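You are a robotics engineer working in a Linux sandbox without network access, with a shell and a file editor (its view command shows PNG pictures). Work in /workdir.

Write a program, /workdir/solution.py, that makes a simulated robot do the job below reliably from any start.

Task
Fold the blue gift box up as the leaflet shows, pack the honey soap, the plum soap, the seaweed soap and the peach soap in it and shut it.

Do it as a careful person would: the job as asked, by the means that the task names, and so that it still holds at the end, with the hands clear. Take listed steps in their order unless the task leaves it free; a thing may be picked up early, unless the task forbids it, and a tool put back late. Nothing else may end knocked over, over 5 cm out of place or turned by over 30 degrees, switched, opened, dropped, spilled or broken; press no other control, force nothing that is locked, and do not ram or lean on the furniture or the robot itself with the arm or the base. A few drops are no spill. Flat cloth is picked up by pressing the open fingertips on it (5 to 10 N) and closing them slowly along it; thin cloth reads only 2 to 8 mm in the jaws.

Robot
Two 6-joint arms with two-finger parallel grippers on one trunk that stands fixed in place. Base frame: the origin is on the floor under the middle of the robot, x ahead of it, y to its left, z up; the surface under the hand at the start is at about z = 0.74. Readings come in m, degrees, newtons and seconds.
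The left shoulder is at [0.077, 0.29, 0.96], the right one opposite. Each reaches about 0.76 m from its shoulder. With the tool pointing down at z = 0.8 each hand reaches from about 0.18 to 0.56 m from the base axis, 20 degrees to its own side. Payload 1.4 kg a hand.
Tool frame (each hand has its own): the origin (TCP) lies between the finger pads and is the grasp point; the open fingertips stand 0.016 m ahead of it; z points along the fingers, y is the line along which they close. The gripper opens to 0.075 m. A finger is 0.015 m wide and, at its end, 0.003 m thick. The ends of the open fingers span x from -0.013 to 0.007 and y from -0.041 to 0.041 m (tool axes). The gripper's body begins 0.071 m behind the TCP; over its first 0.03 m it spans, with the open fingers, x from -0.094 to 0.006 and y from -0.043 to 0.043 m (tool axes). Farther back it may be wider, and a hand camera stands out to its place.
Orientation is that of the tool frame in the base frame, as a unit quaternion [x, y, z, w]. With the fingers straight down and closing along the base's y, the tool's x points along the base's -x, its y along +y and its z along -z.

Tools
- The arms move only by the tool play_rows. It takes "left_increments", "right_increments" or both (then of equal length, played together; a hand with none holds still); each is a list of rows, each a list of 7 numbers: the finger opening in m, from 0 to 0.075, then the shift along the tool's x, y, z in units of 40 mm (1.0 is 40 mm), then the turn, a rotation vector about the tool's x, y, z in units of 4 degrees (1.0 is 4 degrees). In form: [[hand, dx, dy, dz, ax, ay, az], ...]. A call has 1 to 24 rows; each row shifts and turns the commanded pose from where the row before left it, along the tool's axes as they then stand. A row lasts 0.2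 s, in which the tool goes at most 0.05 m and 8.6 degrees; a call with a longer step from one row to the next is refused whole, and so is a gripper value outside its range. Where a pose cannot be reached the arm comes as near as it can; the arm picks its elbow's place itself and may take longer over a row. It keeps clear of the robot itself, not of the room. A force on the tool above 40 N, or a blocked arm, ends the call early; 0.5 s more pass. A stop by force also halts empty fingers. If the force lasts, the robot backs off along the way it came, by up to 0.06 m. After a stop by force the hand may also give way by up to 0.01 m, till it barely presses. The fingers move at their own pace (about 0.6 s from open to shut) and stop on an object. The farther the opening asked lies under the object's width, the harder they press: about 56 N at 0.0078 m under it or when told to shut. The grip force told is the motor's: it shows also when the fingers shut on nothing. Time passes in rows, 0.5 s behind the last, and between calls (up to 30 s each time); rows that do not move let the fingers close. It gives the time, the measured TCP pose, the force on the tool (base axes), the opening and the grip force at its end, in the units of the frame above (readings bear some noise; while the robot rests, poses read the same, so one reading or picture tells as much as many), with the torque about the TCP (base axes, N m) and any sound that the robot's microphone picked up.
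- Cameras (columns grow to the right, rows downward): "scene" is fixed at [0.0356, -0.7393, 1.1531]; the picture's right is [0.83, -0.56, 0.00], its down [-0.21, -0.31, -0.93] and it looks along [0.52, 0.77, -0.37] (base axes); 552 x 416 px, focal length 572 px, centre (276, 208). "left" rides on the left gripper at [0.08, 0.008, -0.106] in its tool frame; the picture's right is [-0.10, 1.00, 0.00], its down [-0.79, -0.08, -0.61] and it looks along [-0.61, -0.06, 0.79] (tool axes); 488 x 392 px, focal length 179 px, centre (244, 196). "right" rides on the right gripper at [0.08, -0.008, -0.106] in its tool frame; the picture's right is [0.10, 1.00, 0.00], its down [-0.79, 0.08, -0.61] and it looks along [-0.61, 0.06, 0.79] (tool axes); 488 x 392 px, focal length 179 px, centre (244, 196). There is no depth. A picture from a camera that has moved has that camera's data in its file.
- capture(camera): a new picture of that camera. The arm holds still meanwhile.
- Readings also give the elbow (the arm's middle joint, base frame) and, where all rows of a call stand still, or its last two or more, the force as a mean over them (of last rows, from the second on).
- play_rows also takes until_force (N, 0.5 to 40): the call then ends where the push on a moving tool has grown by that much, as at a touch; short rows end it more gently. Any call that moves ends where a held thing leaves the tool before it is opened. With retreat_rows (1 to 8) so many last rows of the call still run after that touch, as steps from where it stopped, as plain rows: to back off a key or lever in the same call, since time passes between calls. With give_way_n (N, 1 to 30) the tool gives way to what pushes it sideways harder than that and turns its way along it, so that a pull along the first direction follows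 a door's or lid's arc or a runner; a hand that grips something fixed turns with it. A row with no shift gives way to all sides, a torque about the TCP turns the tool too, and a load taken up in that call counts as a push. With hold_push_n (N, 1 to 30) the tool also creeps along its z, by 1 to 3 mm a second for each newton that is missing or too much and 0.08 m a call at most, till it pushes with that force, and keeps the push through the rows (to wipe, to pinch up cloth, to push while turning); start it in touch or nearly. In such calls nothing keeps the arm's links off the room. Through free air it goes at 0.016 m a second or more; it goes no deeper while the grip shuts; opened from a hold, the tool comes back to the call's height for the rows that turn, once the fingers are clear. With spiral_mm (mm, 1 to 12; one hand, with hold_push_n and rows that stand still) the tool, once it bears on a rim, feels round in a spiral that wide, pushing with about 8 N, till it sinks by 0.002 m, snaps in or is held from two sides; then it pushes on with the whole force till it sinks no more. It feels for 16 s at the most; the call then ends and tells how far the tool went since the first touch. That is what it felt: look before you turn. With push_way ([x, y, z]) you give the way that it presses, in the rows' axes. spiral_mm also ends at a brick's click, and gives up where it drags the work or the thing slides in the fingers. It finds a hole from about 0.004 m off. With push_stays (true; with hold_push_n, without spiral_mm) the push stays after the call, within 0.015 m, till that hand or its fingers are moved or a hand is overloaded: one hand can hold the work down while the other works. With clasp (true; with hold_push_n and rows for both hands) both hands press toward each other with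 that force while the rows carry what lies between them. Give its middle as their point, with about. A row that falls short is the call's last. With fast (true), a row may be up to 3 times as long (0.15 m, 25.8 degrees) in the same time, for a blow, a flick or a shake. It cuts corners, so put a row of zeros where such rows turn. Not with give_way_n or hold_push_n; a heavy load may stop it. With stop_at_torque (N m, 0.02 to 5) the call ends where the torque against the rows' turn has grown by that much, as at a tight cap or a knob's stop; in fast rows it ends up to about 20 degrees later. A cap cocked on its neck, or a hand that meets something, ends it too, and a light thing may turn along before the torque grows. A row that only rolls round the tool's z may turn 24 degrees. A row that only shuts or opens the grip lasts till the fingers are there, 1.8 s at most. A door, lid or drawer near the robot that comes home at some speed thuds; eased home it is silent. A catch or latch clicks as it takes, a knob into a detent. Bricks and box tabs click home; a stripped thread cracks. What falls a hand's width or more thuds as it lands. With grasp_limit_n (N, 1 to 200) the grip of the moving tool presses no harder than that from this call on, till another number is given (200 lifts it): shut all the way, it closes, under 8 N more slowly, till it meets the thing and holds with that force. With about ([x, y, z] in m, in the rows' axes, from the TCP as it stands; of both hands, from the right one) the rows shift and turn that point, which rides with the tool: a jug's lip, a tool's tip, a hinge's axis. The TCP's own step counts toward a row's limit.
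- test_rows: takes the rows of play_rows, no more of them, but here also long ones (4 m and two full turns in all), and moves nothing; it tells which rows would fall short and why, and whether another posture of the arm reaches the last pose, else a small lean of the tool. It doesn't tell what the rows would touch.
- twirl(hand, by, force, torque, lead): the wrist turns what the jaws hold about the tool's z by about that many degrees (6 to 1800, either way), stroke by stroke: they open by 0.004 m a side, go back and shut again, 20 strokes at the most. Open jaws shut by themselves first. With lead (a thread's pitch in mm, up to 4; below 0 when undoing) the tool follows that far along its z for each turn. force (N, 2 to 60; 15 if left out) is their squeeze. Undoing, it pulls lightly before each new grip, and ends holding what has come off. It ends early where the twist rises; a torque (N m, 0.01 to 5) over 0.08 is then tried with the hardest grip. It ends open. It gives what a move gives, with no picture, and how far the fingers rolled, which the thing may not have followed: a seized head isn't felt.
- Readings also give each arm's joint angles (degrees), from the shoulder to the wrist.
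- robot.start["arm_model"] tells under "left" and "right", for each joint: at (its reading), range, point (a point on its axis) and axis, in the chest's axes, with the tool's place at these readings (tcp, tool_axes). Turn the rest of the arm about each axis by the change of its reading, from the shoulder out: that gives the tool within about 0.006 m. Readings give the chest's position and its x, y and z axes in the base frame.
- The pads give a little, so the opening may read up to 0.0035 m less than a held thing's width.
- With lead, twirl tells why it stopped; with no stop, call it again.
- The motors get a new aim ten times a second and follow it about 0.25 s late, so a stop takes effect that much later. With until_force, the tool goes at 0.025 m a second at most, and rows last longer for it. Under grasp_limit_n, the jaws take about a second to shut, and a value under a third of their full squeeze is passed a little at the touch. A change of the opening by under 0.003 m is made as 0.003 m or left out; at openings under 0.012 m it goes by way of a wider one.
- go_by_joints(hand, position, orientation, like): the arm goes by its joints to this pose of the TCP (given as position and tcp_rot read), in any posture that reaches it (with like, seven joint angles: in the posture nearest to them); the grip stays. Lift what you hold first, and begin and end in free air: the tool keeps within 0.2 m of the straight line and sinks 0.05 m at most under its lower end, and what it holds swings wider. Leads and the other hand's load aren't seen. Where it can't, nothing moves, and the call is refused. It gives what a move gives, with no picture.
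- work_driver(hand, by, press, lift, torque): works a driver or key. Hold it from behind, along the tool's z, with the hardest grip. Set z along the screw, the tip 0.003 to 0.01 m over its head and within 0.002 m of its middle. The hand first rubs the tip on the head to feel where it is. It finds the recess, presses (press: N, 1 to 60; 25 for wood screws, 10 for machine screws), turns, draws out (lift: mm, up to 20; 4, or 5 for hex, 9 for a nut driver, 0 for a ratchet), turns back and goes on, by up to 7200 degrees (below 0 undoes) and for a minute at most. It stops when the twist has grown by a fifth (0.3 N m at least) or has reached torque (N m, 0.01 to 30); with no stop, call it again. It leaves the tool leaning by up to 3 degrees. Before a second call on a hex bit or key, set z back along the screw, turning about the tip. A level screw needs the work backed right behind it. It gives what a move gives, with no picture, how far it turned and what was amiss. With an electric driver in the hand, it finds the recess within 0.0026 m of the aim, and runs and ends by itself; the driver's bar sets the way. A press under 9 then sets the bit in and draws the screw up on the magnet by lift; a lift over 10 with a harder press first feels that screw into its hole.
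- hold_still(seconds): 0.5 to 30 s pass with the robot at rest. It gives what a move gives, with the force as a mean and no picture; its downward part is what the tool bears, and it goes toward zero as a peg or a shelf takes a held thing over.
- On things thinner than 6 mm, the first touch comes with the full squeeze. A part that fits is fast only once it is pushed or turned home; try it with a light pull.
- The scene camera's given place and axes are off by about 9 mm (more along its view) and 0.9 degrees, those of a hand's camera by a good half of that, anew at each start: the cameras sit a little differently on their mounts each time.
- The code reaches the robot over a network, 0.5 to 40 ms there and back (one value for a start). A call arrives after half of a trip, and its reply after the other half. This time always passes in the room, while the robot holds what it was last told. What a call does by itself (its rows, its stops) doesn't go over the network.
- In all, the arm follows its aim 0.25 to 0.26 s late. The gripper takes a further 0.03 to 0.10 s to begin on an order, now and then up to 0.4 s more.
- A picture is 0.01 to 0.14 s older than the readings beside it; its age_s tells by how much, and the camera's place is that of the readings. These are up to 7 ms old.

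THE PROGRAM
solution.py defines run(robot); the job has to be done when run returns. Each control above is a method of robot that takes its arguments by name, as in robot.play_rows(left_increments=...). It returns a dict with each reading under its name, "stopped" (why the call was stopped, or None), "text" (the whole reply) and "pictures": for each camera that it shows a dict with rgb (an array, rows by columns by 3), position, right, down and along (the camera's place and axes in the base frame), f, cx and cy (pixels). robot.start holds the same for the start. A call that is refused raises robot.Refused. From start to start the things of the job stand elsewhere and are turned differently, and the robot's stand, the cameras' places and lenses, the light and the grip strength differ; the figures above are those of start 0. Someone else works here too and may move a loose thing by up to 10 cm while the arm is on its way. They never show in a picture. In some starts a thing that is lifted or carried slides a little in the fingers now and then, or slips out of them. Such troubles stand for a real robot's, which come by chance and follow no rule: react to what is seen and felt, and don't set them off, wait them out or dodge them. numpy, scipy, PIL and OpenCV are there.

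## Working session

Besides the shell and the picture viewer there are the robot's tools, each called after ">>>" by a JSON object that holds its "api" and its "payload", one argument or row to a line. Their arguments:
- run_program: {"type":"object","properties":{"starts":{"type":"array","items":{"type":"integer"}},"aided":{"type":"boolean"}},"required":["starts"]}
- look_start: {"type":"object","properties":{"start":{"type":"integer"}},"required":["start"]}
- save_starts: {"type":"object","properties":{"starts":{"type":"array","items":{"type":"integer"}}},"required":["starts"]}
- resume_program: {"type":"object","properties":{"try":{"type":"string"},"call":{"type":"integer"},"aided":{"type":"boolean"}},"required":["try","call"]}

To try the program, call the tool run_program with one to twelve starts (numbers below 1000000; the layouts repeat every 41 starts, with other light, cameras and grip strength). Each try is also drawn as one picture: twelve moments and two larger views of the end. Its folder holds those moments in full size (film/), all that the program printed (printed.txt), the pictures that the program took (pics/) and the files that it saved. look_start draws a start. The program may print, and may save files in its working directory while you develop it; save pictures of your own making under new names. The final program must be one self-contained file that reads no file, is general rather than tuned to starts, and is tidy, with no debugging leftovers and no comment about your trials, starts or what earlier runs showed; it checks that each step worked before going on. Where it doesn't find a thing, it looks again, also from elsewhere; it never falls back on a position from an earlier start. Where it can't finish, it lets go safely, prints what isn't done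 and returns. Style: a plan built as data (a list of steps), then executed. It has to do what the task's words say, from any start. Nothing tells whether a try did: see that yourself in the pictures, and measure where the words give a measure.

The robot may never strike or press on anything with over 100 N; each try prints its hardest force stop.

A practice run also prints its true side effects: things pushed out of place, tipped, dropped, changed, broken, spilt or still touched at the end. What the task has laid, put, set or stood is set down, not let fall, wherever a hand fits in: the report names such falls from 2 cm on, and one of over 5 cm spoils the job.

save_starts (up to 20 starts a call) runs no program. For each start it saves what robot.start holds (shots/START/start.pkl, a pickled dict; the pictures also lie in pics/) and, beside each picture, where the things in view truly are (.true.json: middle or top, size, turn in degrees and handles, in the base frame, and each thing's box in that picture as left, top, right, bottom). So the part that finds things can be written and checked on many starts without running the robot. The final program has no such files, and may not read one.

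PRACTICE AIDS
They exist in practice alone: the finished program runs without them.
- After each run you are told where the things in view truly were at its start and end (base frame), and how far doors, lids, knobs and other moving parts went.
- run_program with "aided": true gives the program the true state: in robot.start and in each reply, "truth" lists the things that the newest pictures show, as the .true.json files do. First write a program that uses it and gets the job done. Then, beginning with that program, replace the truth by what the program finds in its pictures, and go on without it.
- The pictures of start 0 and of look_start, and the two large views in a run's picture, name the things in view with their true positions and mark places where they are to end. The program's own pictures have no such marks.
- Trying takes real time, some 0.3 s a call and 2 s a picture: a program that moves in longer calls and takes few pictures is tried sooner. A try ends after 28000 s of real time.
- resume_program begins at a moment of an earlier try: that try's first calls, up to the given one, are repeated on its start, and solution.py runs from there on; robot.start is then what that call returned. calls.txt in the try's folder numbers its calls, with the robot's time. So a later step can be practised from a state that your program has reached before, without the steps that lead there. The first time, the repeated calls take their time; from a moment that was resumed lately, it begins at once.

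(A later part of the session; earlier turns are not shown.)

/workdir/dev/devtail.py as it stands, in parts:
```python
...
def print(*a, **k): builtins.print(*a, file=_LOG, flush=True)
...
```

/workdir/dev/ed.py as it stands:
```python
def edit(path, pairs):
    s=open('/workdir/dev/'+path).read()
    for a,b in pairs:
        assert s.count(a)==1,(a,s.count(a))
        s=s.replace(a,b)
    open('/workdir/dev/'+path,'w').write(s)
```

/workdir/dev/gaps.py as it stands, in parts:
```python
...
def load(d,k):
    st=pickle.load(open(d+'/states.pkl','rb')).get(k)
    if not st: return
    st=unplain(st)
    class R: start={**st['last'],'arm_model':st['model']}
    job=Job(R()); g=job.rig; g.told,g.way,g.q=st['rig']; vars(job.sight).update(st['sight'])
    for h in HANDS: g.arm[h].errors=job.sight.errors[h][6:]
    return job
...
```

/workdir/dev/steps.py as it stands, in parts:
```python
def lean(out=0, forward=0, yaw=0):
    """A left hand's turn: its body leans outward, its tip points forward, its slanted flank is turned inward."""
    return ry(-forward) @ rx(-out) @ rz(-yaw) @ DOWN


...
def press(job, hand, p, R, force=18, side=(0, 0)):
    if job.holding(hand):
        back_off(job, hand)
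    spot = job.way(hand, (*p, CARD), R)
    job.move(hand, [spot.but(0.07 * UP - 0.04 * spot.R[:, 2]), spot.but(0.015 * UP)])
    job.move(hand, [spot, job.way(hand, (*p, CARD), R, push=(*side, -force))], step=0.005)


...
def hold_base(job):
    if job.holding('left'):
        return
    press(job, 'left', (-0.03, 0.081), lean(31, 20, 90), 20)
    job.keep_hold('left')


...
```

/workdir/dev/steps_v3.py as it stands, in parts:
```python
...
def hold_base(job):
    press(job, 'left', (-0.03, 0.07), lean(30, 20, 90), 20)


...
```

```bash
cd /workdir; dev/L 108_start2974 33 33 | cut -c1-260 | head -70; dev/L 108_start2470 33 33 | cut -c1-260 | tail -22
```

```text
== 108_start2974
STEP 33 pack honey #339
  m#340 look_for_soaps:921 l [ 56 301 170] e[ 1 -1 -6] F[0 0 2] g74.6/0.1 
  m#342 look_for_soaps:921 l [ -4 298 170] e[-1  1 -2] F[1 0 0] g74.6/0.1 
  m#344 look_for_soaps:921 l [-83 275 150] e[0 2 5] F[ 0 -1 -4] g74.6/0.1 
  m#346 pick:1024 l [ 60 283  74] e[-4  1 -4] F[ 1 -1  1] g74.6/0.2 
  m#348 follow:1087 l [ 62 281  39] e[-4  3 -2] F[ 1 -1  0] g74.6/0.1 
  m#349 follow:1087 l [ 66 278   6] e[-4  4 -1] F[ 1 -1  0] g74.6/0.1 
  m#350 pick:1040 l [ 66 278   6] e[-5  4 -4] F[ 1 -1  1] g53.6/14.3 
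  m#351 pick:1041 l [ 66 278  76] e[-6  3 -9] F[ 1 -1  3] g53.6/14.5 
  m#352 stow:1477 l [ 1 62 81] e[-7  5 -6] F[ 1 -1  2] g53.6/14.4 
  L#355 t560 stow:1481 (395 12 -2.9) [ 6.1  0.6 -0.9] q0.93/647
  m#356 follow:1087 l [ 1 62 61] e[ 6 -1  2] F[ 0  0 -1] g53.6/14.3 
   NOTE 357 the left forearm leant on something, up to 10 N
  m#357 follow:1087 l [-3 63 33] e[ 22 -12  20] F[ 0  1 -6] g53.6/14.1 
   NOTE 358 the left forearm leant on something, up to 11 N
   NOTE 358 stopped in row 5 (left hand): the arm was blocked (forearm on something outside); the commanded pose is now the measured one
  m#358 lower:1503 l [38 44 42] e[0 0 0] F[0 0 0] g53.6/14.4 
FAILED Trouble('a move ended early: stopped in row 5 (left hand): the arm was blocked (forearm on something outside); the commanded pose is now the measured one') [('pack', 1469), ('stow', 1
  END #361 rt=90 ri=89 F=90 B=91 L=-6 lfe=90 lo=90 lt=90 li=89 lw=-1 [[0.399, 0.012, 0.751], -96.0, 1]
Trying to pack the honey soap, a move ended early: stopped in row 5 (left hand): the arm was blocked (forearm on something outside); the commanded pose is now the measured one.
  m#362 let_go:1661 l [ 65 279  96] e[-4  2  0] F[ 1 -1 -1] g53.6/14.2 
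  m#363 set_down:1052 l [ 65 279   6] e[-7  2 -3] F[ 1 -1 -1] g53.6/14.3 
  m#364 set_down:1055 l [ 65 279  83] e[-3  2 -3] F[ 1 -1  1] g74.5/0.0 
  m#365 bear:1074 l [ 65 279  83] e[-3  2 -3] F[ 0 -1  1] g74.5/0.0 
  m#366 let_go:1664 l [ 65 279  83] e[-3  2 -3] F[ 0 -1  1] g74.5/0.0 
  m#367 back_off:1070 l [ 63 284 172] e[-5 -2 -2] F[1 0 0] g74.5/0.1 
  m#368 let_go:1671 l [ 63 284 172] e[-4 -2 -2] F[1 0 0] g74.5/0.0 
  m#369 park:1080 l [ 28 230 160] e[-3  1 -1] F[ 1 -1  0] g0.0/0.0 
  m#370 bear:1074 r [  53 -250  159] e[0 0 0] F[0 0 0] g0.0/0.1 
  m#371 let_go:1664 r [  53 -250  159] e[0 0 0] F[0 0 0] g20.1/0.0 
  m#372 back_off:1070 r [  34 -261  245] e[-1  1 -1] F[0 0 0] g20.1/0.1 
  m#373 let_go:1671 r [  34 -261  245] e[-1  2 -1] F[0 0 0] g20.1/0.0 
  m#374 park:1080 r [  52 -249  160] e[-2  0 -1] F[0 0 0] g0.0/9.0 
STEP 33 +review #374
  L#377 t589 review:1682 (401 16 -8.7) [ 4.6  0.6 -0.7] q0.95/897
STEP 33 pack honey #377
  m#378 look_for_soaps:921 l [ 19 301 170] e[-3  1 -1] F[ 1  0 -1] g74.8/0.0 
  m#380 look_for_soaps:921 l [-40 292 170] e[-3 -1  0] F[ 1  0 -1] g74.8/0.1 
  m#382 look_for_soaps:921 l [-116  260  150] e[0 1 4] F[ 0  0 -3] g74.8/0.0 
  m#384 pick:1024 l [ 24 281  74] e[-6  1  3] F[ 1  0 -2] g74.8/0.0 
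  m#386 follow:1087 l [ 26 278  39] e[-2  4  4] F[ 1 -1 -2] g74.8/0.1 
  m#387 follow:1087 l [ 28 275   1] e[-3  6  6] F[ 1 -1 -3] g74.8/0.0 
  m#388 pick:1040 l [ 28 275   1] e[-5  6  3] F[ 1 -1 -2] g53.6/15.2 
  m#389 pick:1041 l [ 28 275  71] e[-5  3 -3] F[ 1 -1  1] g53.6/14.9 
  m#390 stow:1477 l [ 1 62 81] e[-7  1 -2] F[1 0 0] g53.6/15.1 
  L#393 t608 stow:1481 (402 16 -9.0) [ 6.   0.7 -1. ] q0.94/701
  m#394 follow:1087 l [ 1 63 61] e[ 2 -2  3] F[ 0  0 -1] g53.6/15.1 
   NOTE 395 the left forearm leant on something, up to 6 N
  m#395 follow:1087 l [-1 63 33] e[ 18 -13  22] F[ 0  1 -7] g53.6/15.0 
   NOTE 396 the left forearm leant on something, up to 9 N
  m#396 lower:1503 l [-1 63 12] e[ 33 -21  33] F[ -1   2 -10] g53.6/14.6 
   NOTE 397 the left forearm leant on something, up to 7 N
  m#397 lower:1506 l [-1 63 33] e[ 24 -16  17] F[-2  2 -4] g53.6/14.8 
   NOTE 398 the left forearm leant on something, up to 8 N
  m#398 lower:1503 l [-1 55 12] e[ 1 -1  4] F[ 0  0 -2] g53.6/15.1 
  m#399 set_down:1052 l [-1 63  9] e[ 0 -6  7] F[ 1  1 -5] g53.6/15.1 
  m#400 set_down:1055 l [-1 63 95] e[-4  3 -5] F[ 0 -1  1] g63.6/0.1 
  m#401 stow:1491 l [ -5  20 100] e[-3  8 -4] F[ 0 -1  1] g63.6/0.1 
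  m#403 stow:1493 l [-13 250  90] e[-5  4 -2] F[ 1 -1  0] g63.6/0.1 
  soap [-3. 56. 11.] -3.0 0
== 108_start2470
STEP 33 pack honey #341
  m#342 look_for_soaps:921 l [ 85 310 170] e[ 1 -1 -6] F[-1  0  3] g75.0/0.1 
  m#344 look_for_soaps:921 l [ 25 310 170] e[ 0  0 -5] F[0 0 3] g75.0/0.0 
  m#346 look_for_soaps:921 l [-55 291 150] e[1 2 2] F[ 0 -1 -2] g75.0/0.1 
  m#348 pick:1024 l [180 324  74] e[-1 -1 -5] F[0 0 1] g75.0/0.0 
  m#350 follow:1087 l [181 325  39] e[-2  0 -4] F[1 0 1] g75.0/0.0 
  m#351 follow:1087 l [182 325   7] e[-3  0 -4] F[1 0 1] g75.0/0.0 
  m#352 pick:1040 l [182 325   7] e[-4  1 -5] F[1 0 1] g53.8/11.8 
  m#353 pick:1041 l [182 325  77] e[ -4   1 -13] F[1 0 3] g53.8/12.1 
  m#354 stow:1477 l [ 1 62 81] e[-7  5 -5] F[ 1 -1  2] g53.8/12.2 
  L#357 t578 stow:1481 (383 -3 -0.2) [-14.2  -2.5  -0.2] q0.82/625 !lt 89/94
  m#358 follow:1087 l [ 1 62 61] e[-4  3 -6] F[0 0 2] g53.8/11.8 
   NOTE 359 the left forearm leant on something, up to 4 N
  m#359 follow:1087 l [ 4 60 39] e[ 7 -5  9] F[ 0  0 -3] g53.8/12.1 
   NOTE 360 the left forearm leant on something, up to 8 N
  m#360 lower:1503 l [ 4 60 18] e[-8  3 -7] F[0 0 3] g53.8/12.0 
  m#361 set_down:1052 l [ 4 60 15] e[-7  4 -5] F[ 1  0 -1] g53.8/12.7 
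  m#362 set_down:1055 l [ 4 60 91] e[ -7   4 -10] F[0 0 4] g63.8/0.1 
  m#363 stow:1491 l [ -5  20 100] e[-8  3 -6] F[1 0 1] g63.8/0.1 
  m#365 stow:1493 l [-13 252  90] e[-1  2 -3] F[ 1 -1  2] g63.8/0.1 
  soap [-2. 66. 11.] 0.0 0
```

```bash
cd /workdir; cat dev/core.py
```

```text
import math
import re
from collections import namedtuple
from contextlib import suppress

import cv2
import numpy as np
from scipy.spatial.transform import Rotation


def vec(*a):
    return np.array(a, float)


def rot(axis, deg):
    x, y, z = np.asarray(axis, float) / np.linalg.norm(axis)
    k = np.array([[0, -z, y], [z, 0, -x], [-y, x, 0]])
    return np.eye(3) + sin(deg) * k + (1 - cos(deg)) * k @ k


def sin(deg):
    return math.sin(math.radians(deg))


def cos(deg):
    return math.cos(math.radians(deg))


def rx(deg):
    return rot((1, 0, 0), deg)


def ry(deg):
    return rot((0, 1, 0), deg)


def rz(deg):
    return rot((0, 0, 1), deg)


def rotvec(R):
    return Rotation.from_matrix(R).as_rotvec()


def turned(v):
    return Rotation.from_rotvec(v).as_matrix()


def angle_between(A, B):
    return np.degrees(np.linalg.norm(rotvec(A.T @ B)))


def wrap(deg):
    return (deg + 180) % 360 - 180


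BOARD, TABLE = 0.749, 0.74
HANDS = ('left', 'right')
SIDE = {'left': 1, 'right': -1}
OTHER = {'left': 'right', 'right': 'left'}
DOWN = np.diag([-1.0, 1.0, -1.0])
TIP = vec(0.002, 0, 0.016)
BULK = np.array([(-0.094, 0.047, -0.071), (-0.094, -0.047, -0.071), (0.1, 0.02, -0.1), (0.1, -0.02, -0.1)])
STAND = vec(0.17, 0, 0.885)
JOINTS = [0, 1, 3, 4, 5, 6]
JOINT_STIFFNESS = vec(80, 80, 80, 11, 10, 10)


class Trouble(Exception):
    """A move or a step did not go as planned."""


class FellShort(Trouble):
    """A move ended where the arm would have met the robot itself."""


class Arm:
    """Kinematics of one arm."""

    def __init__(self, model, chest, chest_axes):
        self.at = np.array(model['at'])[JOINTS]
        self.range = np.array(model['range'])[JOINTS]
        self.point = np.array(model['point'])[JOINTS] @ chest_axes + chest
        self.axis = np.array(model['axis'])[JOINTS] @ chest_axes
        self.axis /= np.linalg.norm(self.axis, axis=1)[:, None]
        self.tcp = np.array(model['tcp']) @ chest_axes + chest
        self.axes = Rotation.from_matrix((np.array(model['tool_axes']) @ chest_axes).T).as_matrix()
        self.errors = np.zeros(7)

    def error_shares(self, q):
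        """How the arm's errors (six joint offsets and the shoulder's sag) add to each joint's reading."""
        points = self.forward(q)[2]
        return np.c_[np.eye(6), np.eye(6)[1] * (np.linalg.norm((points[4] - points[1])[:2]) - 0.28)]

    def error(self, q):
        return self.error_shares(q) @ self.errors

    def forward(self, q):
        R, t, points, axes = np.eye(3), np.zeros(3), [], []
        for point, axis, angle in zip(self.point, self.axis, q - self.at):
            points.append(R @ point + t)
            axes.append(R @ axis)
            turn = rot(axis, angle)
            t = t + R @ (point - turn @ point)
            R = R @ turn
        return R @ self.tcp + t, R @ self.axes, np.array(points), np.array(axes)

    def limits(self):
        return self.range[:, 0] + self.errors[:6], self.range[:, 1] + self.errors[:6]

    def inverse(self, p, R, q):
        for _ in range(60):
            at, axes_at, points, axes = self.forward(q)
            error = np.r_[p - at, 0.2 * rotvec(R @ axes_at.T)]
            if np.linalg.norm(error) < 5e-5:
                break
            J = np.r_[np.cross(axes, at - points).T, 0.2 * axes.T]
            step = np.degrees(np.linalg.solve(J.T @ J + 1e-4 * np.eye(6), J.T @ error))
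            q = np.clip(q + step * min(1, 15 / abs(step).max()), *self.limits())
        return q, np.linalg.norm(error)


class Way:
    """A waypoint: the tool's point `at` goes to p, turned as R, with that opening, pushing with `push`."""

    def __init__(self, p, R, grip=0.0, at=TIP, push=(0, 0, 0)):
        self.p, self.R, self.grip = np.array(p, float), R, grip
        self.at, self.push = np.array(at, float), np.array(push, float)

    def but(self, shift=(0, 0, 0), **changes):
        return Way(**{**vars(self), 'p': self.p + shift, **changes})

    def toward(self, end, part):
        p = self.p + self.R @ (end.at - self.at)
        return Way(p + part * (end.p - p), self.R @ turned(part * rotvec(self.R.T @ end.R)),
                   end.grip, end.at, self.push + part * (end.push - self.push))

    def gentle(self, end, part):
        """How much of the way one row may cover, so that the fingers come down slowly on the box and the board."""
        start, here, last = (self.toward(end, f).height() for f in (0, part, 1))
        return np.interp(here, (0.02, 0.04, 0.085, 0.13), (0.005, 0.011, 0.012, 0.04)) / max(start - last, 1e-6)

    def height(self):
        tips = [TIP + (0, side * self.grip / 2, 0) - self.at for side in (-1, 1)]
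        return min((self.p + self.R @ tip)[2] for tip in tips) - BOARD


class Rig:
    """Moves both hands through waypoints and keeps track of what they were told."""

    def __init__(self, robot):
        self.robot, self.last = robot, robot.start
        chest, axes = np.array(self.last['chest position']), np.array(self.last['chest axes'])
        self.arm = {h: Arm(self.last['arm_model'][h], chest, axes) for h in HANDS}
        self.told, self.wanted, self.way, self.q = {}, {}, {}, {}
        self.working, self.clicks, self.jolts = HANDS, 0, 0
        for hand in HANDS:
            self.sync(hand, min(0.075, self.opening(hand)))

    def reading(self, hand):
        return np.array(self.last[hand + '_position']), Rotation.from_quat(self.last[hand + '_tcp_rot']).as_matrix()

    def joints(self, hand):
        return np.array(self.last[hand + '_joint angles'])[JOINTS]

    def pose(self, hand):
        """The tool's place and axes, then the joints' points and axes, with the arm's errors made up for."""
        arm, q = self.arm[hand], self.joints(hand)
        return arm.forward(q + arm.error(q))

    def opening(self, hand):
        return self.last[hand + '_grip_width']

    def point(self, hand):
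        p, R = self.pose(hand)[:2]
        return p + R @ self.way[hand].at

    def measured(self, hand, grip):
        p, R = self.pose(hand)[:2]
        return Way(p + R @ TIP, R, grip)

    def sync(self, hand, grip):
        self.told[hand], self.q[hand], self.way[hand] = self.reading(hand), self.joints(hand), self.measured(hand, grip)
        self.wanted[hand] = *self.told[hand], self.way[hand]

    def regain(self, hand):
        """In free air: goes on from the reading, if it has come apart from what the hand was told."""
        (p, R), (at, axes) = self.told[hand], self.reading(hand)
        if np.linalg.norm(p - at) > 0.008 or angle_between(R, axes) > 3:
            self.sync(hand, self.way[hand].grip)

    def margin(self, hand, ways):
        """What the arm has to spare at these waypoints: degrees in the joints, millimetres to the robot's own stand."""
        arm, q, spare = self.arm[hand], self.arm[hand].at, 90
        for way in ways:
            q, error = arm.inverse(way.p - way.R @ way.at, way.R, q)
            low, high = arm.limits()
            p, R, joints, _ = arm.forward(q)
            body = np.r_[p + BULK @ R.T, joints[3:] - (0.045, 0, 0.045)]
            spare = min(spare, -1000 * error if error > 1e-3 else np.minimum(q - low, high - q).min(),
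                        1000 * (body - STAND)[:, ::2].max(1).min())
        return spare

    def aim(self, hand, way):
        """The place and axes to ask for, so that the soft joints push as the waypoint says, and that waypoint."""
        arm = self.arm[hand]
        q, error = arm.inverse(way.p - way.R @ way.at, way.R, self.q[hand])
        if error > 1e-3:
            raise Trouble('the %s hand cannot reach %s' % (hand, way.p.round(3)))
        self.q[hand] = q
        points, axes = arm.forward(q)[2:]
        return (*arm.forward(q - arm.error(q) + np.degrees(np.cross(axes, way.p - points) @ way.push / JOINT_STIFFNESS))[:2], way)

    def divide(self, now, ways, step=0.03, turn=8, newton=3.0):
        """The aims, row by row, from now through lists of waypoints. step, turn and newton limit the change per row."""
        aims = []
        for k in range(max(map(len, ways.values()))):
            ends = {h: w[min(k, len(w) - 1)] for h, w in ways.items()}
            count = 1
            for h, end in ends.items():
                start = now[h].toward(end, 0)
                count = max(count, np.linalg.norm(end.p - start.p) / step, angle_between(start.R, end.R) / turn,
                            np.linalg.norm(end.push - start.push) / newton)
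            count, done = math.ceil(count - 1e-6), 0.0
            while done < 1 - 1e-6:
                done = min(1.0, done + min(1 / count, *(now[h].gentle(end, done) for h, end in ends.items())))
                aims.append({h: self.aim(h, now[h].toward(end, done)) for h, end in ends.items()})
            now = ends
        return aims

    def move(self, ways, squeeze=None, **limits):
        """Takes the hands through their waypoints, side by side. squeeze limits their grip from now on."""
        ways = {h: w if isinstance(w, list) else [w] for h, w in ways.items()}
        aims, options = self.divide(self.way, ways, **limits), {'grasp_limit_n': squeeze} if squeeze else {}
        self.way, self.working, self.jolts = {**self.way, **{h: w[-1] for h, w in ways.items()}}, tuple(ways), 0
        while aims:
            aims, options = self.play(aims, options), {}

    def play(self, aims, options):
        """Plays one call's worth of rows toward these aims and returns the aims that are left."""
        rows, reached, before = {h: [] for h in aims[0]}, [0], []
        while reached[-1] < len(aims) and len(reached) <= 24:
            before.append((dict(self.told), dict(self.wanted)))
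            aim = aims[reached[-1]]
            parts = math.ceil(max(max(1, np.linalg.norm(p - self.told[h][0]) / 0.048, angle_between(self.told[h][1], R) / 8.4)
                                  for h, (p, R, _) in aim.items()))
            for h, (p, R, way) in aim.items():
                at, axes = self.told[h]
                shift, spin = (p - at) / parts, rotvec(axes.T @ R) / parts
                rows[h].append([float(way.grip), *(axes.T @ shift / 0.04), *(np.degrees(spin) / 4)])
                self.told[h] = at + shift, axes @ turned(spin)
            reached.append(reached[-1] + (parts == 1))
            self.wanted.update(aim if parts == 1 else {})
        try:
            self.last = self.robot.play_rows(**{h + '_increments': r for h, r in rows.items()}, **options)
        except self.robot.Refused as refusal:
            self.fall_back(*before[0])
            raise Trouble('a move was refused: %s' % refusal)
        self.clicks += self.last['text'].count('click')
        if stop := self.last['stopped']:
            row = re.search(r'row (\d+)', stop)
            played = min(reached[int(row.group(1)) if row else -1], len(aims) - 1)
            return self.take_up(stop, [{**self.wanted, **aim} for aim in aims[played:]])
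        if short := re.search(r'out of reach\D*(\d+)', self.last['text']):
            self.fall_back(*before[int(short.group(1)) - 1])
            raise FellShort('a move fell short')
        return aims[reached[-1]:]

    def fall_back(self, told, wanted):
        self.told, self.wanted, self.way = told, wanted, {h: way for h, (_, _, way) in wanted.items()}

    def take_up(self, stop, aims):
        """Card that leaves the fingers, or a jolt under a firm push, stops the hands for nothing: then they go on."""
        self.told = {h: self.reading(h) for h in HANDS}
        if 'held thing' in stop:
            return aims
        ways = {h: way for h, (_, _, way) in aims[0].items()}
        self.jolts += 1
        if 'force' in stop and self.jolts <= 3 and any(np.linalg.norm(way.push) > 10 for way in ways.values()):
            return self.divide({h: self.measured(h, ways[h].grip) for h in HANDS}, {h: [ways[h]] for h in HANDS}, 0.005, 2, 2.0) + aims
        for hand in HANDS:
            self.sync(hand, ways[hand].grip)
        raise Trouble('a move ended early: ' + stop)
```

```bash
cd /workdir; grep -n "SPHERE\|BALLS\|def mask_arms" -A12 dev/vision.py | head -70; cat dev/gaps.py; cat dev/h0.py
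```

```text
123:    def mask_arms(self):
124-        """Rules out what the arms hide. Of the rest, what is blue or enclosed by blue makes the silhouette."""
125-        free = self.layers[..., 2] = ~self.cover(self.hulls)
126-        blue = cv2.medianBlur((free & (self.layers[..., 0] > BLUE)).astype(np.uint8), 5)
127-        blue = cv2.morphologyEx(blue, cv2.MORPH_CLOSE, np.ones((11, 11)))
128-        self.silhouette = free & (cv2.fillPoly(blue, cv2.findContours(blue, cv2.RETR_EXTERNAL, cv2.CHAIN_APPROX_SIMPLE)[0], 1) > 0)
129-
130-    def sample(self, pixels, layers=None):
131-        return cv2.remap(self.layers if layers is None else layers, pixels.astype(np.float32), None, cv2.INTER_LINEAR)
132-
133-    def ground(self):
134-        """Blueness, light and whether it is in sight, for each cell of the board's level."""
135-        return np.moveaxis(self.sample(self.project(GROUND)), 2, 0)
"""gaps.py pattern: modelled gap between the arms while the right wall is seated"""
import sys, pickle, glob; sys.path.insert(0, '/workdir/dev')
import numpy as np
from fitcoll import frames, gap, stack, centres
SP = np.load('/workdir/dev/spheres.npy')
exec(''.join(open('/workdir/dev/%s.py' % p).read() for p in ['core', 'model', 'vision', 'steps']))
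t=open('/workdir/dev/devtail.py').read(); exec(t[t.index('def unplain'):t.index('def push_of')])
def load(d,k):
    st=pickle.load(open(d+'/states.pkl','rb')).get(k)
    if not st: return
    st=unplain(st)
    class R: start={**st['last'],'arm_model':st['model']}
    job=Job(R()); g=job.rig; g.told,g.way,g.q=st['rig']; vars(job.sight).update(st['sight'])
    for h in HANDS: g.arm[h].errors=job.sight.errors[h][6:]
    return job
def G(job,ways,which=False):
    g=job.rig; F={}
    for h in HANDS:
        p,R,_=g.aim(h,ways.get(h,g.way[h])); F[h]=stack([frames(h,g.arm[h].inverse(p,R,g.q[h])[0])])
    if which:
        a=centres(F['left'],SP)[0]; b=centres(F['right'],SP)[0]; D=np.linalg.norm(a[:,None]-b[None],axis=2)-SP[:,4][:,None]-SP[:,4][None]
        return np.unravel_index(D.argmin(),D.shape)
    return round(1000*gap(F['left'],F['right'],SP)[0])
if __name__=='__main__':
  print(SP.round(3).tolist())
  for d in sorted(glob.glob('/workdir/runs/'+sys.argv[1]+'*')):
    try: job=load(d,24)
    except FileNotFoundError: continue
    if not job: continue
    L=open(d+'/log.txt').read().split('STEP 24')[1].split('STEP')[0]; n=L.split('click')[0].count('m#')-3
    print(d.split('/')[-1],'click at',n,[(G(job,{'right':on_ridge(job,'right',o,23,.012)}),G(job,{'right':on_ridge(job,'right',o,3,.012)})) for o in (0,-6,-10,-14)],[int(i) for i in G(job,{'right':on_ridge(job,'right',-14,3,.012)},True)],'OUT' if 'out of reach' in L else '')
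import sys, pickle, numpy as np
exec(''.join(open('/workdir/dev/%s.py' % p).read() for p in ['core', 'model', 'vision', 'steps']))
class R0: start = pickle.load(open('/workdir/shots/0/start.pkl', 'rb'))
job = Job(R0()); job.sight.box[:3] = .385, 0, 0; rig = job.rig
np.set_printoptions(precision=3, suppress=True, linewidth=200)
def qs(hand, ways):
    arm = rig.arm[hand]; q = arm.at; out = []
    for w in ways:
        q, e = arm.inverse(w.p - w.R @ w.at, w.R, q); out.append(np.r_[q, e * 1000])
    return np.array(out)
_S = R0.start; MOUNT = {h: View(rig, h, _S['pictures'][h]).mount for h in HANDS}
def pose_arms(ways):
    for h, w in ways.items():
        q = qs(h, [w])[0][:6]; a = np.zeros(7); a[JOINTS] = q; rig.last = {**rig.last, h + '_joint angles': a, h + '_grip_width': w.grip}
def fake(cam):
    pic = dict(_S['pictures'][cam])
    if cam in HANDS:
        p, R = rig.pose(cam)[:2]; m, M = MOUNT[cam]; A = R @ M; pic.update(position=p + R @ m, right=A[:, 0], down=A[:, 1], along=A[:, 2])
    v = View(rig, cam, pic); v.place(np.zeros(13)); v.mask_arms(); return v
def info(v):
    """per fold: sum over visible edge points of (pixels per degree)^2"""
    S = job.sight; fr = S.frames(); ids, points, pixels, normal, clear, _, _ = v.edges(fr, 2)
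    depth = (points - v.p) @ v.R[:, 2]; slope = np.c_[v.f * normal, -(normal * (pixels - v.centre)).sum(1)] @ v.R.T / depth[:, None]
    row = np.c_[slope, np.cross(points, slope)] @ S.motions(fr).T; row[:, 3:] *= HANGS[EDGE_OWNERS[ids]]; row[:, :2] *= .001
    row = row / np.where(clear, 1, 2.5)[:, None]; return row.T @ row
def doubts(I, prior=30): return np.sqrt(np.diag(np.linalg.inv(I + np.eye(len(I)) / prior ** 2)))
def state(**k):
    job.sight.box[3:] = 0
    for f in FOLDS:
        s = {'back': 'B', 'front': 'F', 'lid': 'L', 'tuck': 'T'}.get(f) or ''.join(w[0] for w in f.split())
        if s in k: job.sight[f] = k[s]
SH = ['x', 'y', 'a'] + [{'back': 'B', 'front': 'F', 'lid': 'L', 'tuck': 'T'}.get(f) or ''.join(w[0] for w in f.split()) for f in FOLDS]
```

```bash
cd /workdir; for r in 097 100 101 102 105 108; do for d in runs/${r}_*; do awk -v d=$d '/^STEP/{k=$2} /leant on/{s=s" "k":"$(NF-1)} END{print d, s}' $d/log.txt; done; done | cut -c1-150
```

```text
runs/097_start11 
runs/097_start13  9:6 9:6 9:5 9:5 9:5
runs/097_start14  9:7 9:6 9:6 9:5 9:5
runs/097_start15  9:6 9:6 9:6 9:5 9:5
runs/097_start16  9:7 9:7 9:4 9:4
runs/097_start17 
runs/097_start18 
runs/097_start3 
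runs/097_start6 
runs/097_start7 
runs/100_start0 
runs/100_start22  9:6 9:6 9:5 9:5 9:5
runs/100_start23  24:9 24:6
runs/100_start24 
runs/100_start25 
runs/100_start27  9:5 9:5
runs/100_start28  9:7 9:6 9:5 9:4 9:4
runs/100_start29  9:5
runs/101_start124 
runs/101_start168 
runs/101_start213  9:5 9:5
runs/101_start255 
runs/101_start289 
runs/101_start333 
runs/101_start379 
runs/101_start422  9:6 9:6 9:5 9:5 9:5
runs/101_start472 
runs/101_start518  9:4
runs/101_start552  9:6 9:5
runs/101_start594  9:5
runs/102_start1000  9:4 9:4 9:4
runs/102_start1042  9:5 9:5
runs/102_start213  9:5 9:5
runs/102_start289  9:5 9:5
runs/102_start615  9:5
runs/102_start700 
runs/102_start744  9:6 9:6 9:5
runs/102_start786 
runs/102_start831  9:6 9:6 9:5 9:5 9:5
runs/102_start874  9:4
runs/102_start916 
runs/102_start958  9:6 9:6 9:5 9:5 9:5
runs/105_start1125 
runs/105_start1170  9:5 9:7
runs/105_start1212 
runs/105_start1254 
runs/105_start1296  9:5
runs/105_start1339 
runs/105_start1381  9:5 9:5
runs/105_start1423  9:6 9:6 9:5 9:5 9:5
runs/105_start1452  9:6 9:5
runs/105_start1482 
runs/105_start1527  9:5
runs/105_start1563 
runs/108_start2092  9:4 9:4
runs/108_start2218 
runs/108_start2386  34:9 34:9 34:9 34:8 36:5
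runs/108_start2428  33:4 33:10 33:10
runs/108_start2470  33:4 33:8
runs/108_start2554  33:5 33:9 33:10 33:7 33:9 33:8 33:7 34:4 35:5 35:7 36:5 36:9 36:8
runs/108_start2848 
runs/108_start2890 
runs/108_start2974  9:4 33:10 33:11 33:6 33:9 33:7 33:8 35:9 35:10 35:6 35:10 35:10 35:9 35:9 35:9 35:4 35:8 35:10 35:7 35:8 35:9
runs/108_start3100 
runs/108_start3184  9:4 33:4 33:9 33:12
runs/108_start3268  33:10 33:10
```

```bash
cd /workdir; cd dev; python - <<'E'
from ed import edit
edit('steps.py',[("press(job, 'left', (-0.03, 0.081), lean(31, 20, 90), 20)","press(job, 'left', (-0.03, 0.07), lean(30, 20, 90), 20)")])
E
sed -n 1,122p vision.py; cat model.py | head -90; python -c "
import numpy as np; print(np.load('spheres.npy').round(3))"; grep -n "def frames" -A14 fitcoll.py; grep -n "def centres" -A6 fitcoll.py
```

```text
# Seeing: the box's edges are matched with those in the pictures.
NAMES = list(PANELS)
FOLDS = NAMES[1:]
CAMERAS = HANDS + ('scene',)
CUBE = np.array([(x, y, z) for x in (-1, 1) for y in (-1, 1) for z in (-1, 1)], float)
BALL = np.r_[CUBE * 0.65, np.eye(3) * 1.1, -np.eye(3) * 1.1]
BLUE = 0.19


def hangs_on(name, fold):
    return name is not None and (name == fold or hangs_on(PANELS[name][0], fold))


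def panel_sides():
    """Each panel as half planes, and points along its sides with their outward way and their panel's number."""
    planes, points, ways, owners = np.zeros((len(NAMES), 8, 3)), [], [], []
    for k, name in enumerate(NAMES):
        outline = np.array(PANELS[name][3])
        for i, (a, b) in enumerate(zip(outline, np.roll(outline, -1, 0))):
            way = (b - a)[::-1] * (1, -1) / np.linalg.norm(b - a)
            way *= np.sign(way @ (a - outline.mean(0)))
            planes[k, i] = *way, -way @ a
            count = max(1, round(np.linalg.norm(b - a) / 0.006))
            points += [(*(a + (b - a) * (j + 0.5) / count), 0) for j in range(count)]
            ways += [(*way, 0)] * count
            owners += [k] * count
    return planes, np.array(points), np.array(ways), np.array(owners)


PLANES, EDGE_POINTS, EDGE_WAYS, EDGE_OWNERS = panel_sides()
HANGS = np.array([[hangs_on(name, fold) for fold in FOLDS] for name in NAMES])


def sure_panels(unsure):
    """Which panels hang on none of these folds."""
    return ~(HANGS & [fold in unsure for fold in FOLDS]).any(1)


def spin_about(points, axes):
    """The motions (shift at the origin, turn) of one degree about these axes."""
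    return np.radians(np.c_[np.cross(points, axes), axes])


def free_motions(point, axes):
    return np.r_[np.c_[axes.T, np.zeros((3, 3))], spin_about(np.tile(point, (3, 1)), axes.T)]


def block(low, high):
    return (vec(*low) + high) / 2 + CUBE * (vec(*high) - low) / 2


def arm_hulls(rig, hand, own):
    """Convex bodies that cover an arm, each as points. Its own camera does not see itself."""
    p, R, joints, _ = rig.pose(hand)
    half = rig.opening(hand) / 2
    finger = np.r_[block((-0.006, half - 0.003, 0.01), (0.011, half + 0.007, 0.02)),
                   block((-0.09, half - 0.003, -0.075), (0.011, half + 0.031, -0.062))]
    parts = [finger, finger @ MIRROR, block((-0.098, -0.07, -0.135), (0.012, 0.07, -0.068))]
    parts += [] if own else [block((0, -0.028, -0.138), (0.105, 0.028, -0.082))]
    links = [np.r_[a + r * BALL, b + r * BALL] for a, b, r in zip(joints, joints[1:], (0.06, 0.06, 0.05, 0.048, 0.04))]
    return [p + part @ R.T for part in parts] + links


def colour_cast(rgb):
    """A camera's tint, from the brightest of a picture's nearly grey pixels."""
    pixels = rgb[::3, ::3].reshape(-1, 3).astype(float)
    pixels = pixels[(np.ptp(pixels, axis=1) < 0.3 * pixels.max(1)) & (pixels.max(1) < 250)]
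    white = pixels[pixels.sum(1) >= np.percentile(pixels.sum(1), 85)].mean(0)
    return white / white.mean()


class View:
    """One picture, with how its camera stood and what the arms hide in it."""

    def __init__(self, rig, camera, picture, cast):
        self.camera, self.arm = camera, rig.arm.get(camera)
        self.f, self.centre = picture['f'], vec(picture['cx'], picture['cy']) - 0.5
        p = np.array(picture['position'])
        R = Rotation.from_matrix(np.array([picture[k] for k in ('right', 'down', 'along')]).T).as_matrix()
        if self.arm:
            self.q = rig.joints(camera)
            self.shares = self.arm.error_shares(self.q)
            tool, axes = self.arm.forward(self.q)[:2]
            p, R = axes.T @ (p - tool), axes.T @ R
        self.mount = p, R
        self.rgb = cv2.GaussianBlur((picture['rgb'] / cast).astype(np.float32), (0, 0), 0.6)
        red, _, blue = np.moveaxis(self.rgb, 2, 0)
        self.layers = np.dstack([(blue - red) / (blue + red + 20), np.log(self.rgb.mean(2) + 10), np.ones_like(red)])
        self.hulls = [hull for hand in HANDS for hull in arm_hulls(rig, hand, hand == camera)]

    def place(self, errors, play=np.zeros(6)):
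        """Sets where the camera stands, and how each of its errors (mount, then arm) and its play move it."""
        p, R = self.mount
        p, R = p + R @ errors[:3], R @ turned(np.radians(errors[3:6]))
        arm = np.zeros((7, 6))
        if self.arm:
            tool, axes, points, joint_axes = self.arm.forward(self.q + self.shares @ errors[6:])
            p, R, arm = tool + axes @ p, axes @ R, self.shares.T @ spin_about(points, joint_axes)
        pivot, turn = p + R[:, 2] * (0.14 if self.arm else 0.9), turned(np.radians(play[3:]))
        self.p, self.R = pivot + play[:3] + turn @ (p - pivot), turn @ R
        self.motions = np.r_[free_motions(self.p, self.R), arm, free_motions(pivot, np.eye(3))]

    def project(self, points):
        seen = (points - self.p) @ self.R
        return self.centre + self.f * seen[..., :2] / np.maximum(seen[..., 2:], 1e-3)

    def rays(self, pixels):
        return np.insert((pixels - self.centre) / self.f, 2, 1, axis=-1) @ self.R.T

    def cover(self, hulls):
        """The pixels that these convex bodies take."""
        mask = np.zeros(self.rgb.shape[:2], np.uint8)
        for hull in hulls:
            depth = (hull - self.p) @ self.R[:, 2] - 0.01
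            near, far, ahead = hull[depth <= 0, None], hull[depth > 0], depth[depth > 0]
            cuts = far + (near - far) * (ahead / (ahead - depth[depth <= 0, None]))[..., None]
            if len(far):
                pixels = self.project(np.r_[far, cuts.reshape(-1, 3)])
                cv2.fillConvexPoly(mask, cv2.convexHull(pixels.round().astype(np.int32)), 1)
        return mask > 0


# The box. Its frame: origin under the middle of the base, x toward the lid, y along the creases of the long walls.
CARD = 0.002
DEPTH, WIDTH, WALL = 0.056, 0.096, 0.06
MIRROR = np.diag([1.0, -1.0, 1.0])
EAR = [(0.057, 0.0935), (0.057, 0.142), (0.062, 0.147), (0.098, 0.147), (0.114, 0.116), (0.115, 0.0935)]


def both_sides(half):
    return half + [(x, -y) for x, y in reversed(half)]


def make_panels():
    """name: (parent, a point of its crease, the way from the crease into the panel, outline), all as the blank lies flat."""
    panels = {
        'base': (None, (0, 0), (1, 0), both_sides([(-0.056, 0.096), (0.056, 0.096)])),
        'front': ('base', (-0.056, 0), (-1, 0), both_sides([(-0.1156, 0.0935), (-0.056, 0.0935)])),
        'back': ('base', (0.056, 0), (1, 0), both_sides([(0.056, 0.0935), (0.116, 0.0935)])),
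        'lid': ('back', (0.116, 0), (1, 0), both_sides([(0.116, 0.0878), (0.2257, 0.0878)])),
        'tuck': ('lid', (0.2257, 0), (1, 0), both_sides([(0.2257, 0.0805), (0.259, 0.0805), (0.273, 0.0745), (0.279, 0.0605)])),
    }
    for side, s in SIDE.items():
        for name, parent, y, outline in (
                ('outer', 'base', 0.096, [(-0.056, 0.096), (-0.056, 0.156), (0.056, 0.156), (0.056, 0.096)]),
                ('top', side + ' outer', 0.156, [(-0.056, 0.156), (-0.056, 0.1606), (0.056, 0.1606), (0.056, 0.156)]),
                ('inner', side + ' top', 0.1606, [(-0.053, 0.1606), (-0.053, 0.2195), (0.053, 0.2195), (0.053, 0.1606)]),
                ('front ear', 'front', 0.0935, [(-x, y) for x, y in EAR]),
                ('back ear', 'back', 0.0935, EAR),
                ('wing', 'lid', 0.0878, [(0.117, 0.0878), (0.122, 0.101), (0.13, 0.114), (0.145, 0.129), (0.165, 0.141), (0.2, 0.141), (0.2235, 0.0878)])):
            panels[side + ' ' + name] = (parent, (0, s * y), (0, s), [(a, s * b) for a, b in outline])
    return panels


PANELS = make_panels()


def panel_frames(folds):
    """Where each panel stands in the box's frame, as (R, t), with the creases folded by these angles."""
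    frames = {}
    for name, (parent, crease, outward, _) in PANELS.items():
        if parent is None:
            frames[name] = np.eye(3), np.zeros(3)
            continue
        R, t = frames[parent]
        point, turn = vec(*crease, CARD / 2), rot((outward[1], -outward[0], 0), folds.get(name, 0))
        frames[name] = R @ turn, t + R @ (point - turn @ point)
    return frames

[[ 0.00e+00 -2.20e-01  0.00e+00  4.00e-03  5.40e-02]
 [ 0.00e+00 -1.71e-01  0.00e+00  1.20e-02  4.10e-02]
 [ 0.00e+00 -1.06e-01  0.00e+00  1.40e-02  2.80e-02]
 [ 0.00e+00 -5.40e-02  0.00e+00 -2.00e-03  3.40e-02]
 [ 0.00e+00 -3.00e-02  0.00e+00 -0.00e+00  3.00e-02]
 [ 1.00e+00  4.00e-03  0.00e+00 -9.00e-03  4.90e-02]
 [ 1.00e+00  6.50e-02  0.00e+00 -3.90e-02  2.70e-02]
 [ 1.00e+00  7.00e-02  0.00e+00 -7.80e-02  3.30e-02]
 [ 1.00e+00  5.30e-02  0.00e+00 -7.10e-02  3.00e-02]
 [ 2.00e+00 -1.00e-03  0.00e+00  3.00e-03  3.30e-02]
 [ 2.00e+00  5.00e-03  0.00e+00 -1.60e-02  3.20e-02]
 [ 3.00e+00 -4.30e-02  0.00e+00 -1.12e-01  1.90e-02]
 [ 3.00e+00 -8.20e-02  3.10e-02 -7.30e-02  1.00e-02]
 [ 3.00e+00 -1.20e-02  3.20e-02 -8.00e-02  8.00e-03]
 [ 3.00e+00 -4.40e-02  4.10e-02 -8.60e-02  6.00e-03]
 [ 3.00e+00 -2.00e-02  0.00e+00 -4.20e-02  1.20e-02]
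 [ 3.00e+00 -4.00e-03  0.00e+00  1.00e-03  8.00e-03]
 [ 3.00e+00  8.30e-02  0.00e+00 -1.10e-01  1.00e-02]
 [ 3.00e+00  3.50e-02  0.00e+00 -1.09e-01  8.00e-03]
 [ 3.00e+00 -8.20e-02 -3.10e-02 -7.30e-02  1.00e-02]
 [ 3.00e+00 -1.20e-02 -3.20e-02 -8.00e-02  8.00e-03]
 [ 3.00e+00 -4.40e-02 -4.10e-02 -8.60e-02  6.00e-03]]
4:def frames(h,q):
5-    """frames (R,t) of: forearm, link4, link5, tool"""
6-    m=M[h]; R=np.eye(3); t=V(0,0,0.96); out=[]
7-    et=np.array(m['axis'][1]); ez=V(0,0,1); er=np.cross(et,ez)
8-    for i,a in zip(IDX,q):
9-        A=np.array(m['axis'][i]); A=A/np.linalg.norm(A); P=np.array(m['point'][i])
10-        r=rod(A,np.radians(a-m['at'][i])); t=t+R@(P-r@P); R=R@r
11-        if i==3:
12-            d=np.array(m['point'][4])-P; d/=np.linalg.norm(d); out.append((R@np.c_[d,et,np.cross(d,et)],R@m['point'][4]+t))
13-        if i==4: out.append((R@np.c_[er,et,ez],R@P+t))
14-        if i==5: out.append((R@np.c_[er,et,ez],R@(np.array(m['point'][6])+V(0,0,.0356))+t))
15-    out.append((R@np.array(m['tool_axes']).T,R@m['tcp']+t))
16-    return np.array([o[0] for o in out]),np.array([o[1] for o in out])
17-S0=[(0,-.22,0,0.01,.04),(0,-.17,0,0.01,.035),(0,-.11,0,0,.035),(0,-.06,0,0,.03),(0,-.03,0,0,.03),(1,0,0,0,.04),(1,.05,0,-.02,.03),(1,.075,0,-.07,.04),(1,.05,0,-.07,.04),(2,0,0,0,.04),(2,0,0,-.03,.037),
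18- (3,-.044,0,-.105,.037),(3,-.075,.03,-.08,.02),(3,-.01,.03,-.08,.02),(3,-.044,.045,-.085,.02),(3,-.02,0,-.04,.025),(3,-.002,0,0,.014),(3,.082,0,-.108,.024),(3,.035,0,-.11,.012)]
21:def centres(F,S):
22-    k=S[:,0].astype(int); return np.einsum('nsij,sj->nsi',F[0][:,k],S[:,1:4])+F[1][:,k]
23-def gap(FL,FR,S):
24-    a=centres(FL,S); b=centres(FR,S)
25-    return (np.linalg.norm(a[:,:,None]-b[:,None],axis=3)-S[:,4][:,None]-S[:,4][None]).min((1,2))
26-def stack(fs): return np.array([f[0] for f in fs]),np.array([f[1] for f in fs])
27-if __name__=='__main__':
```

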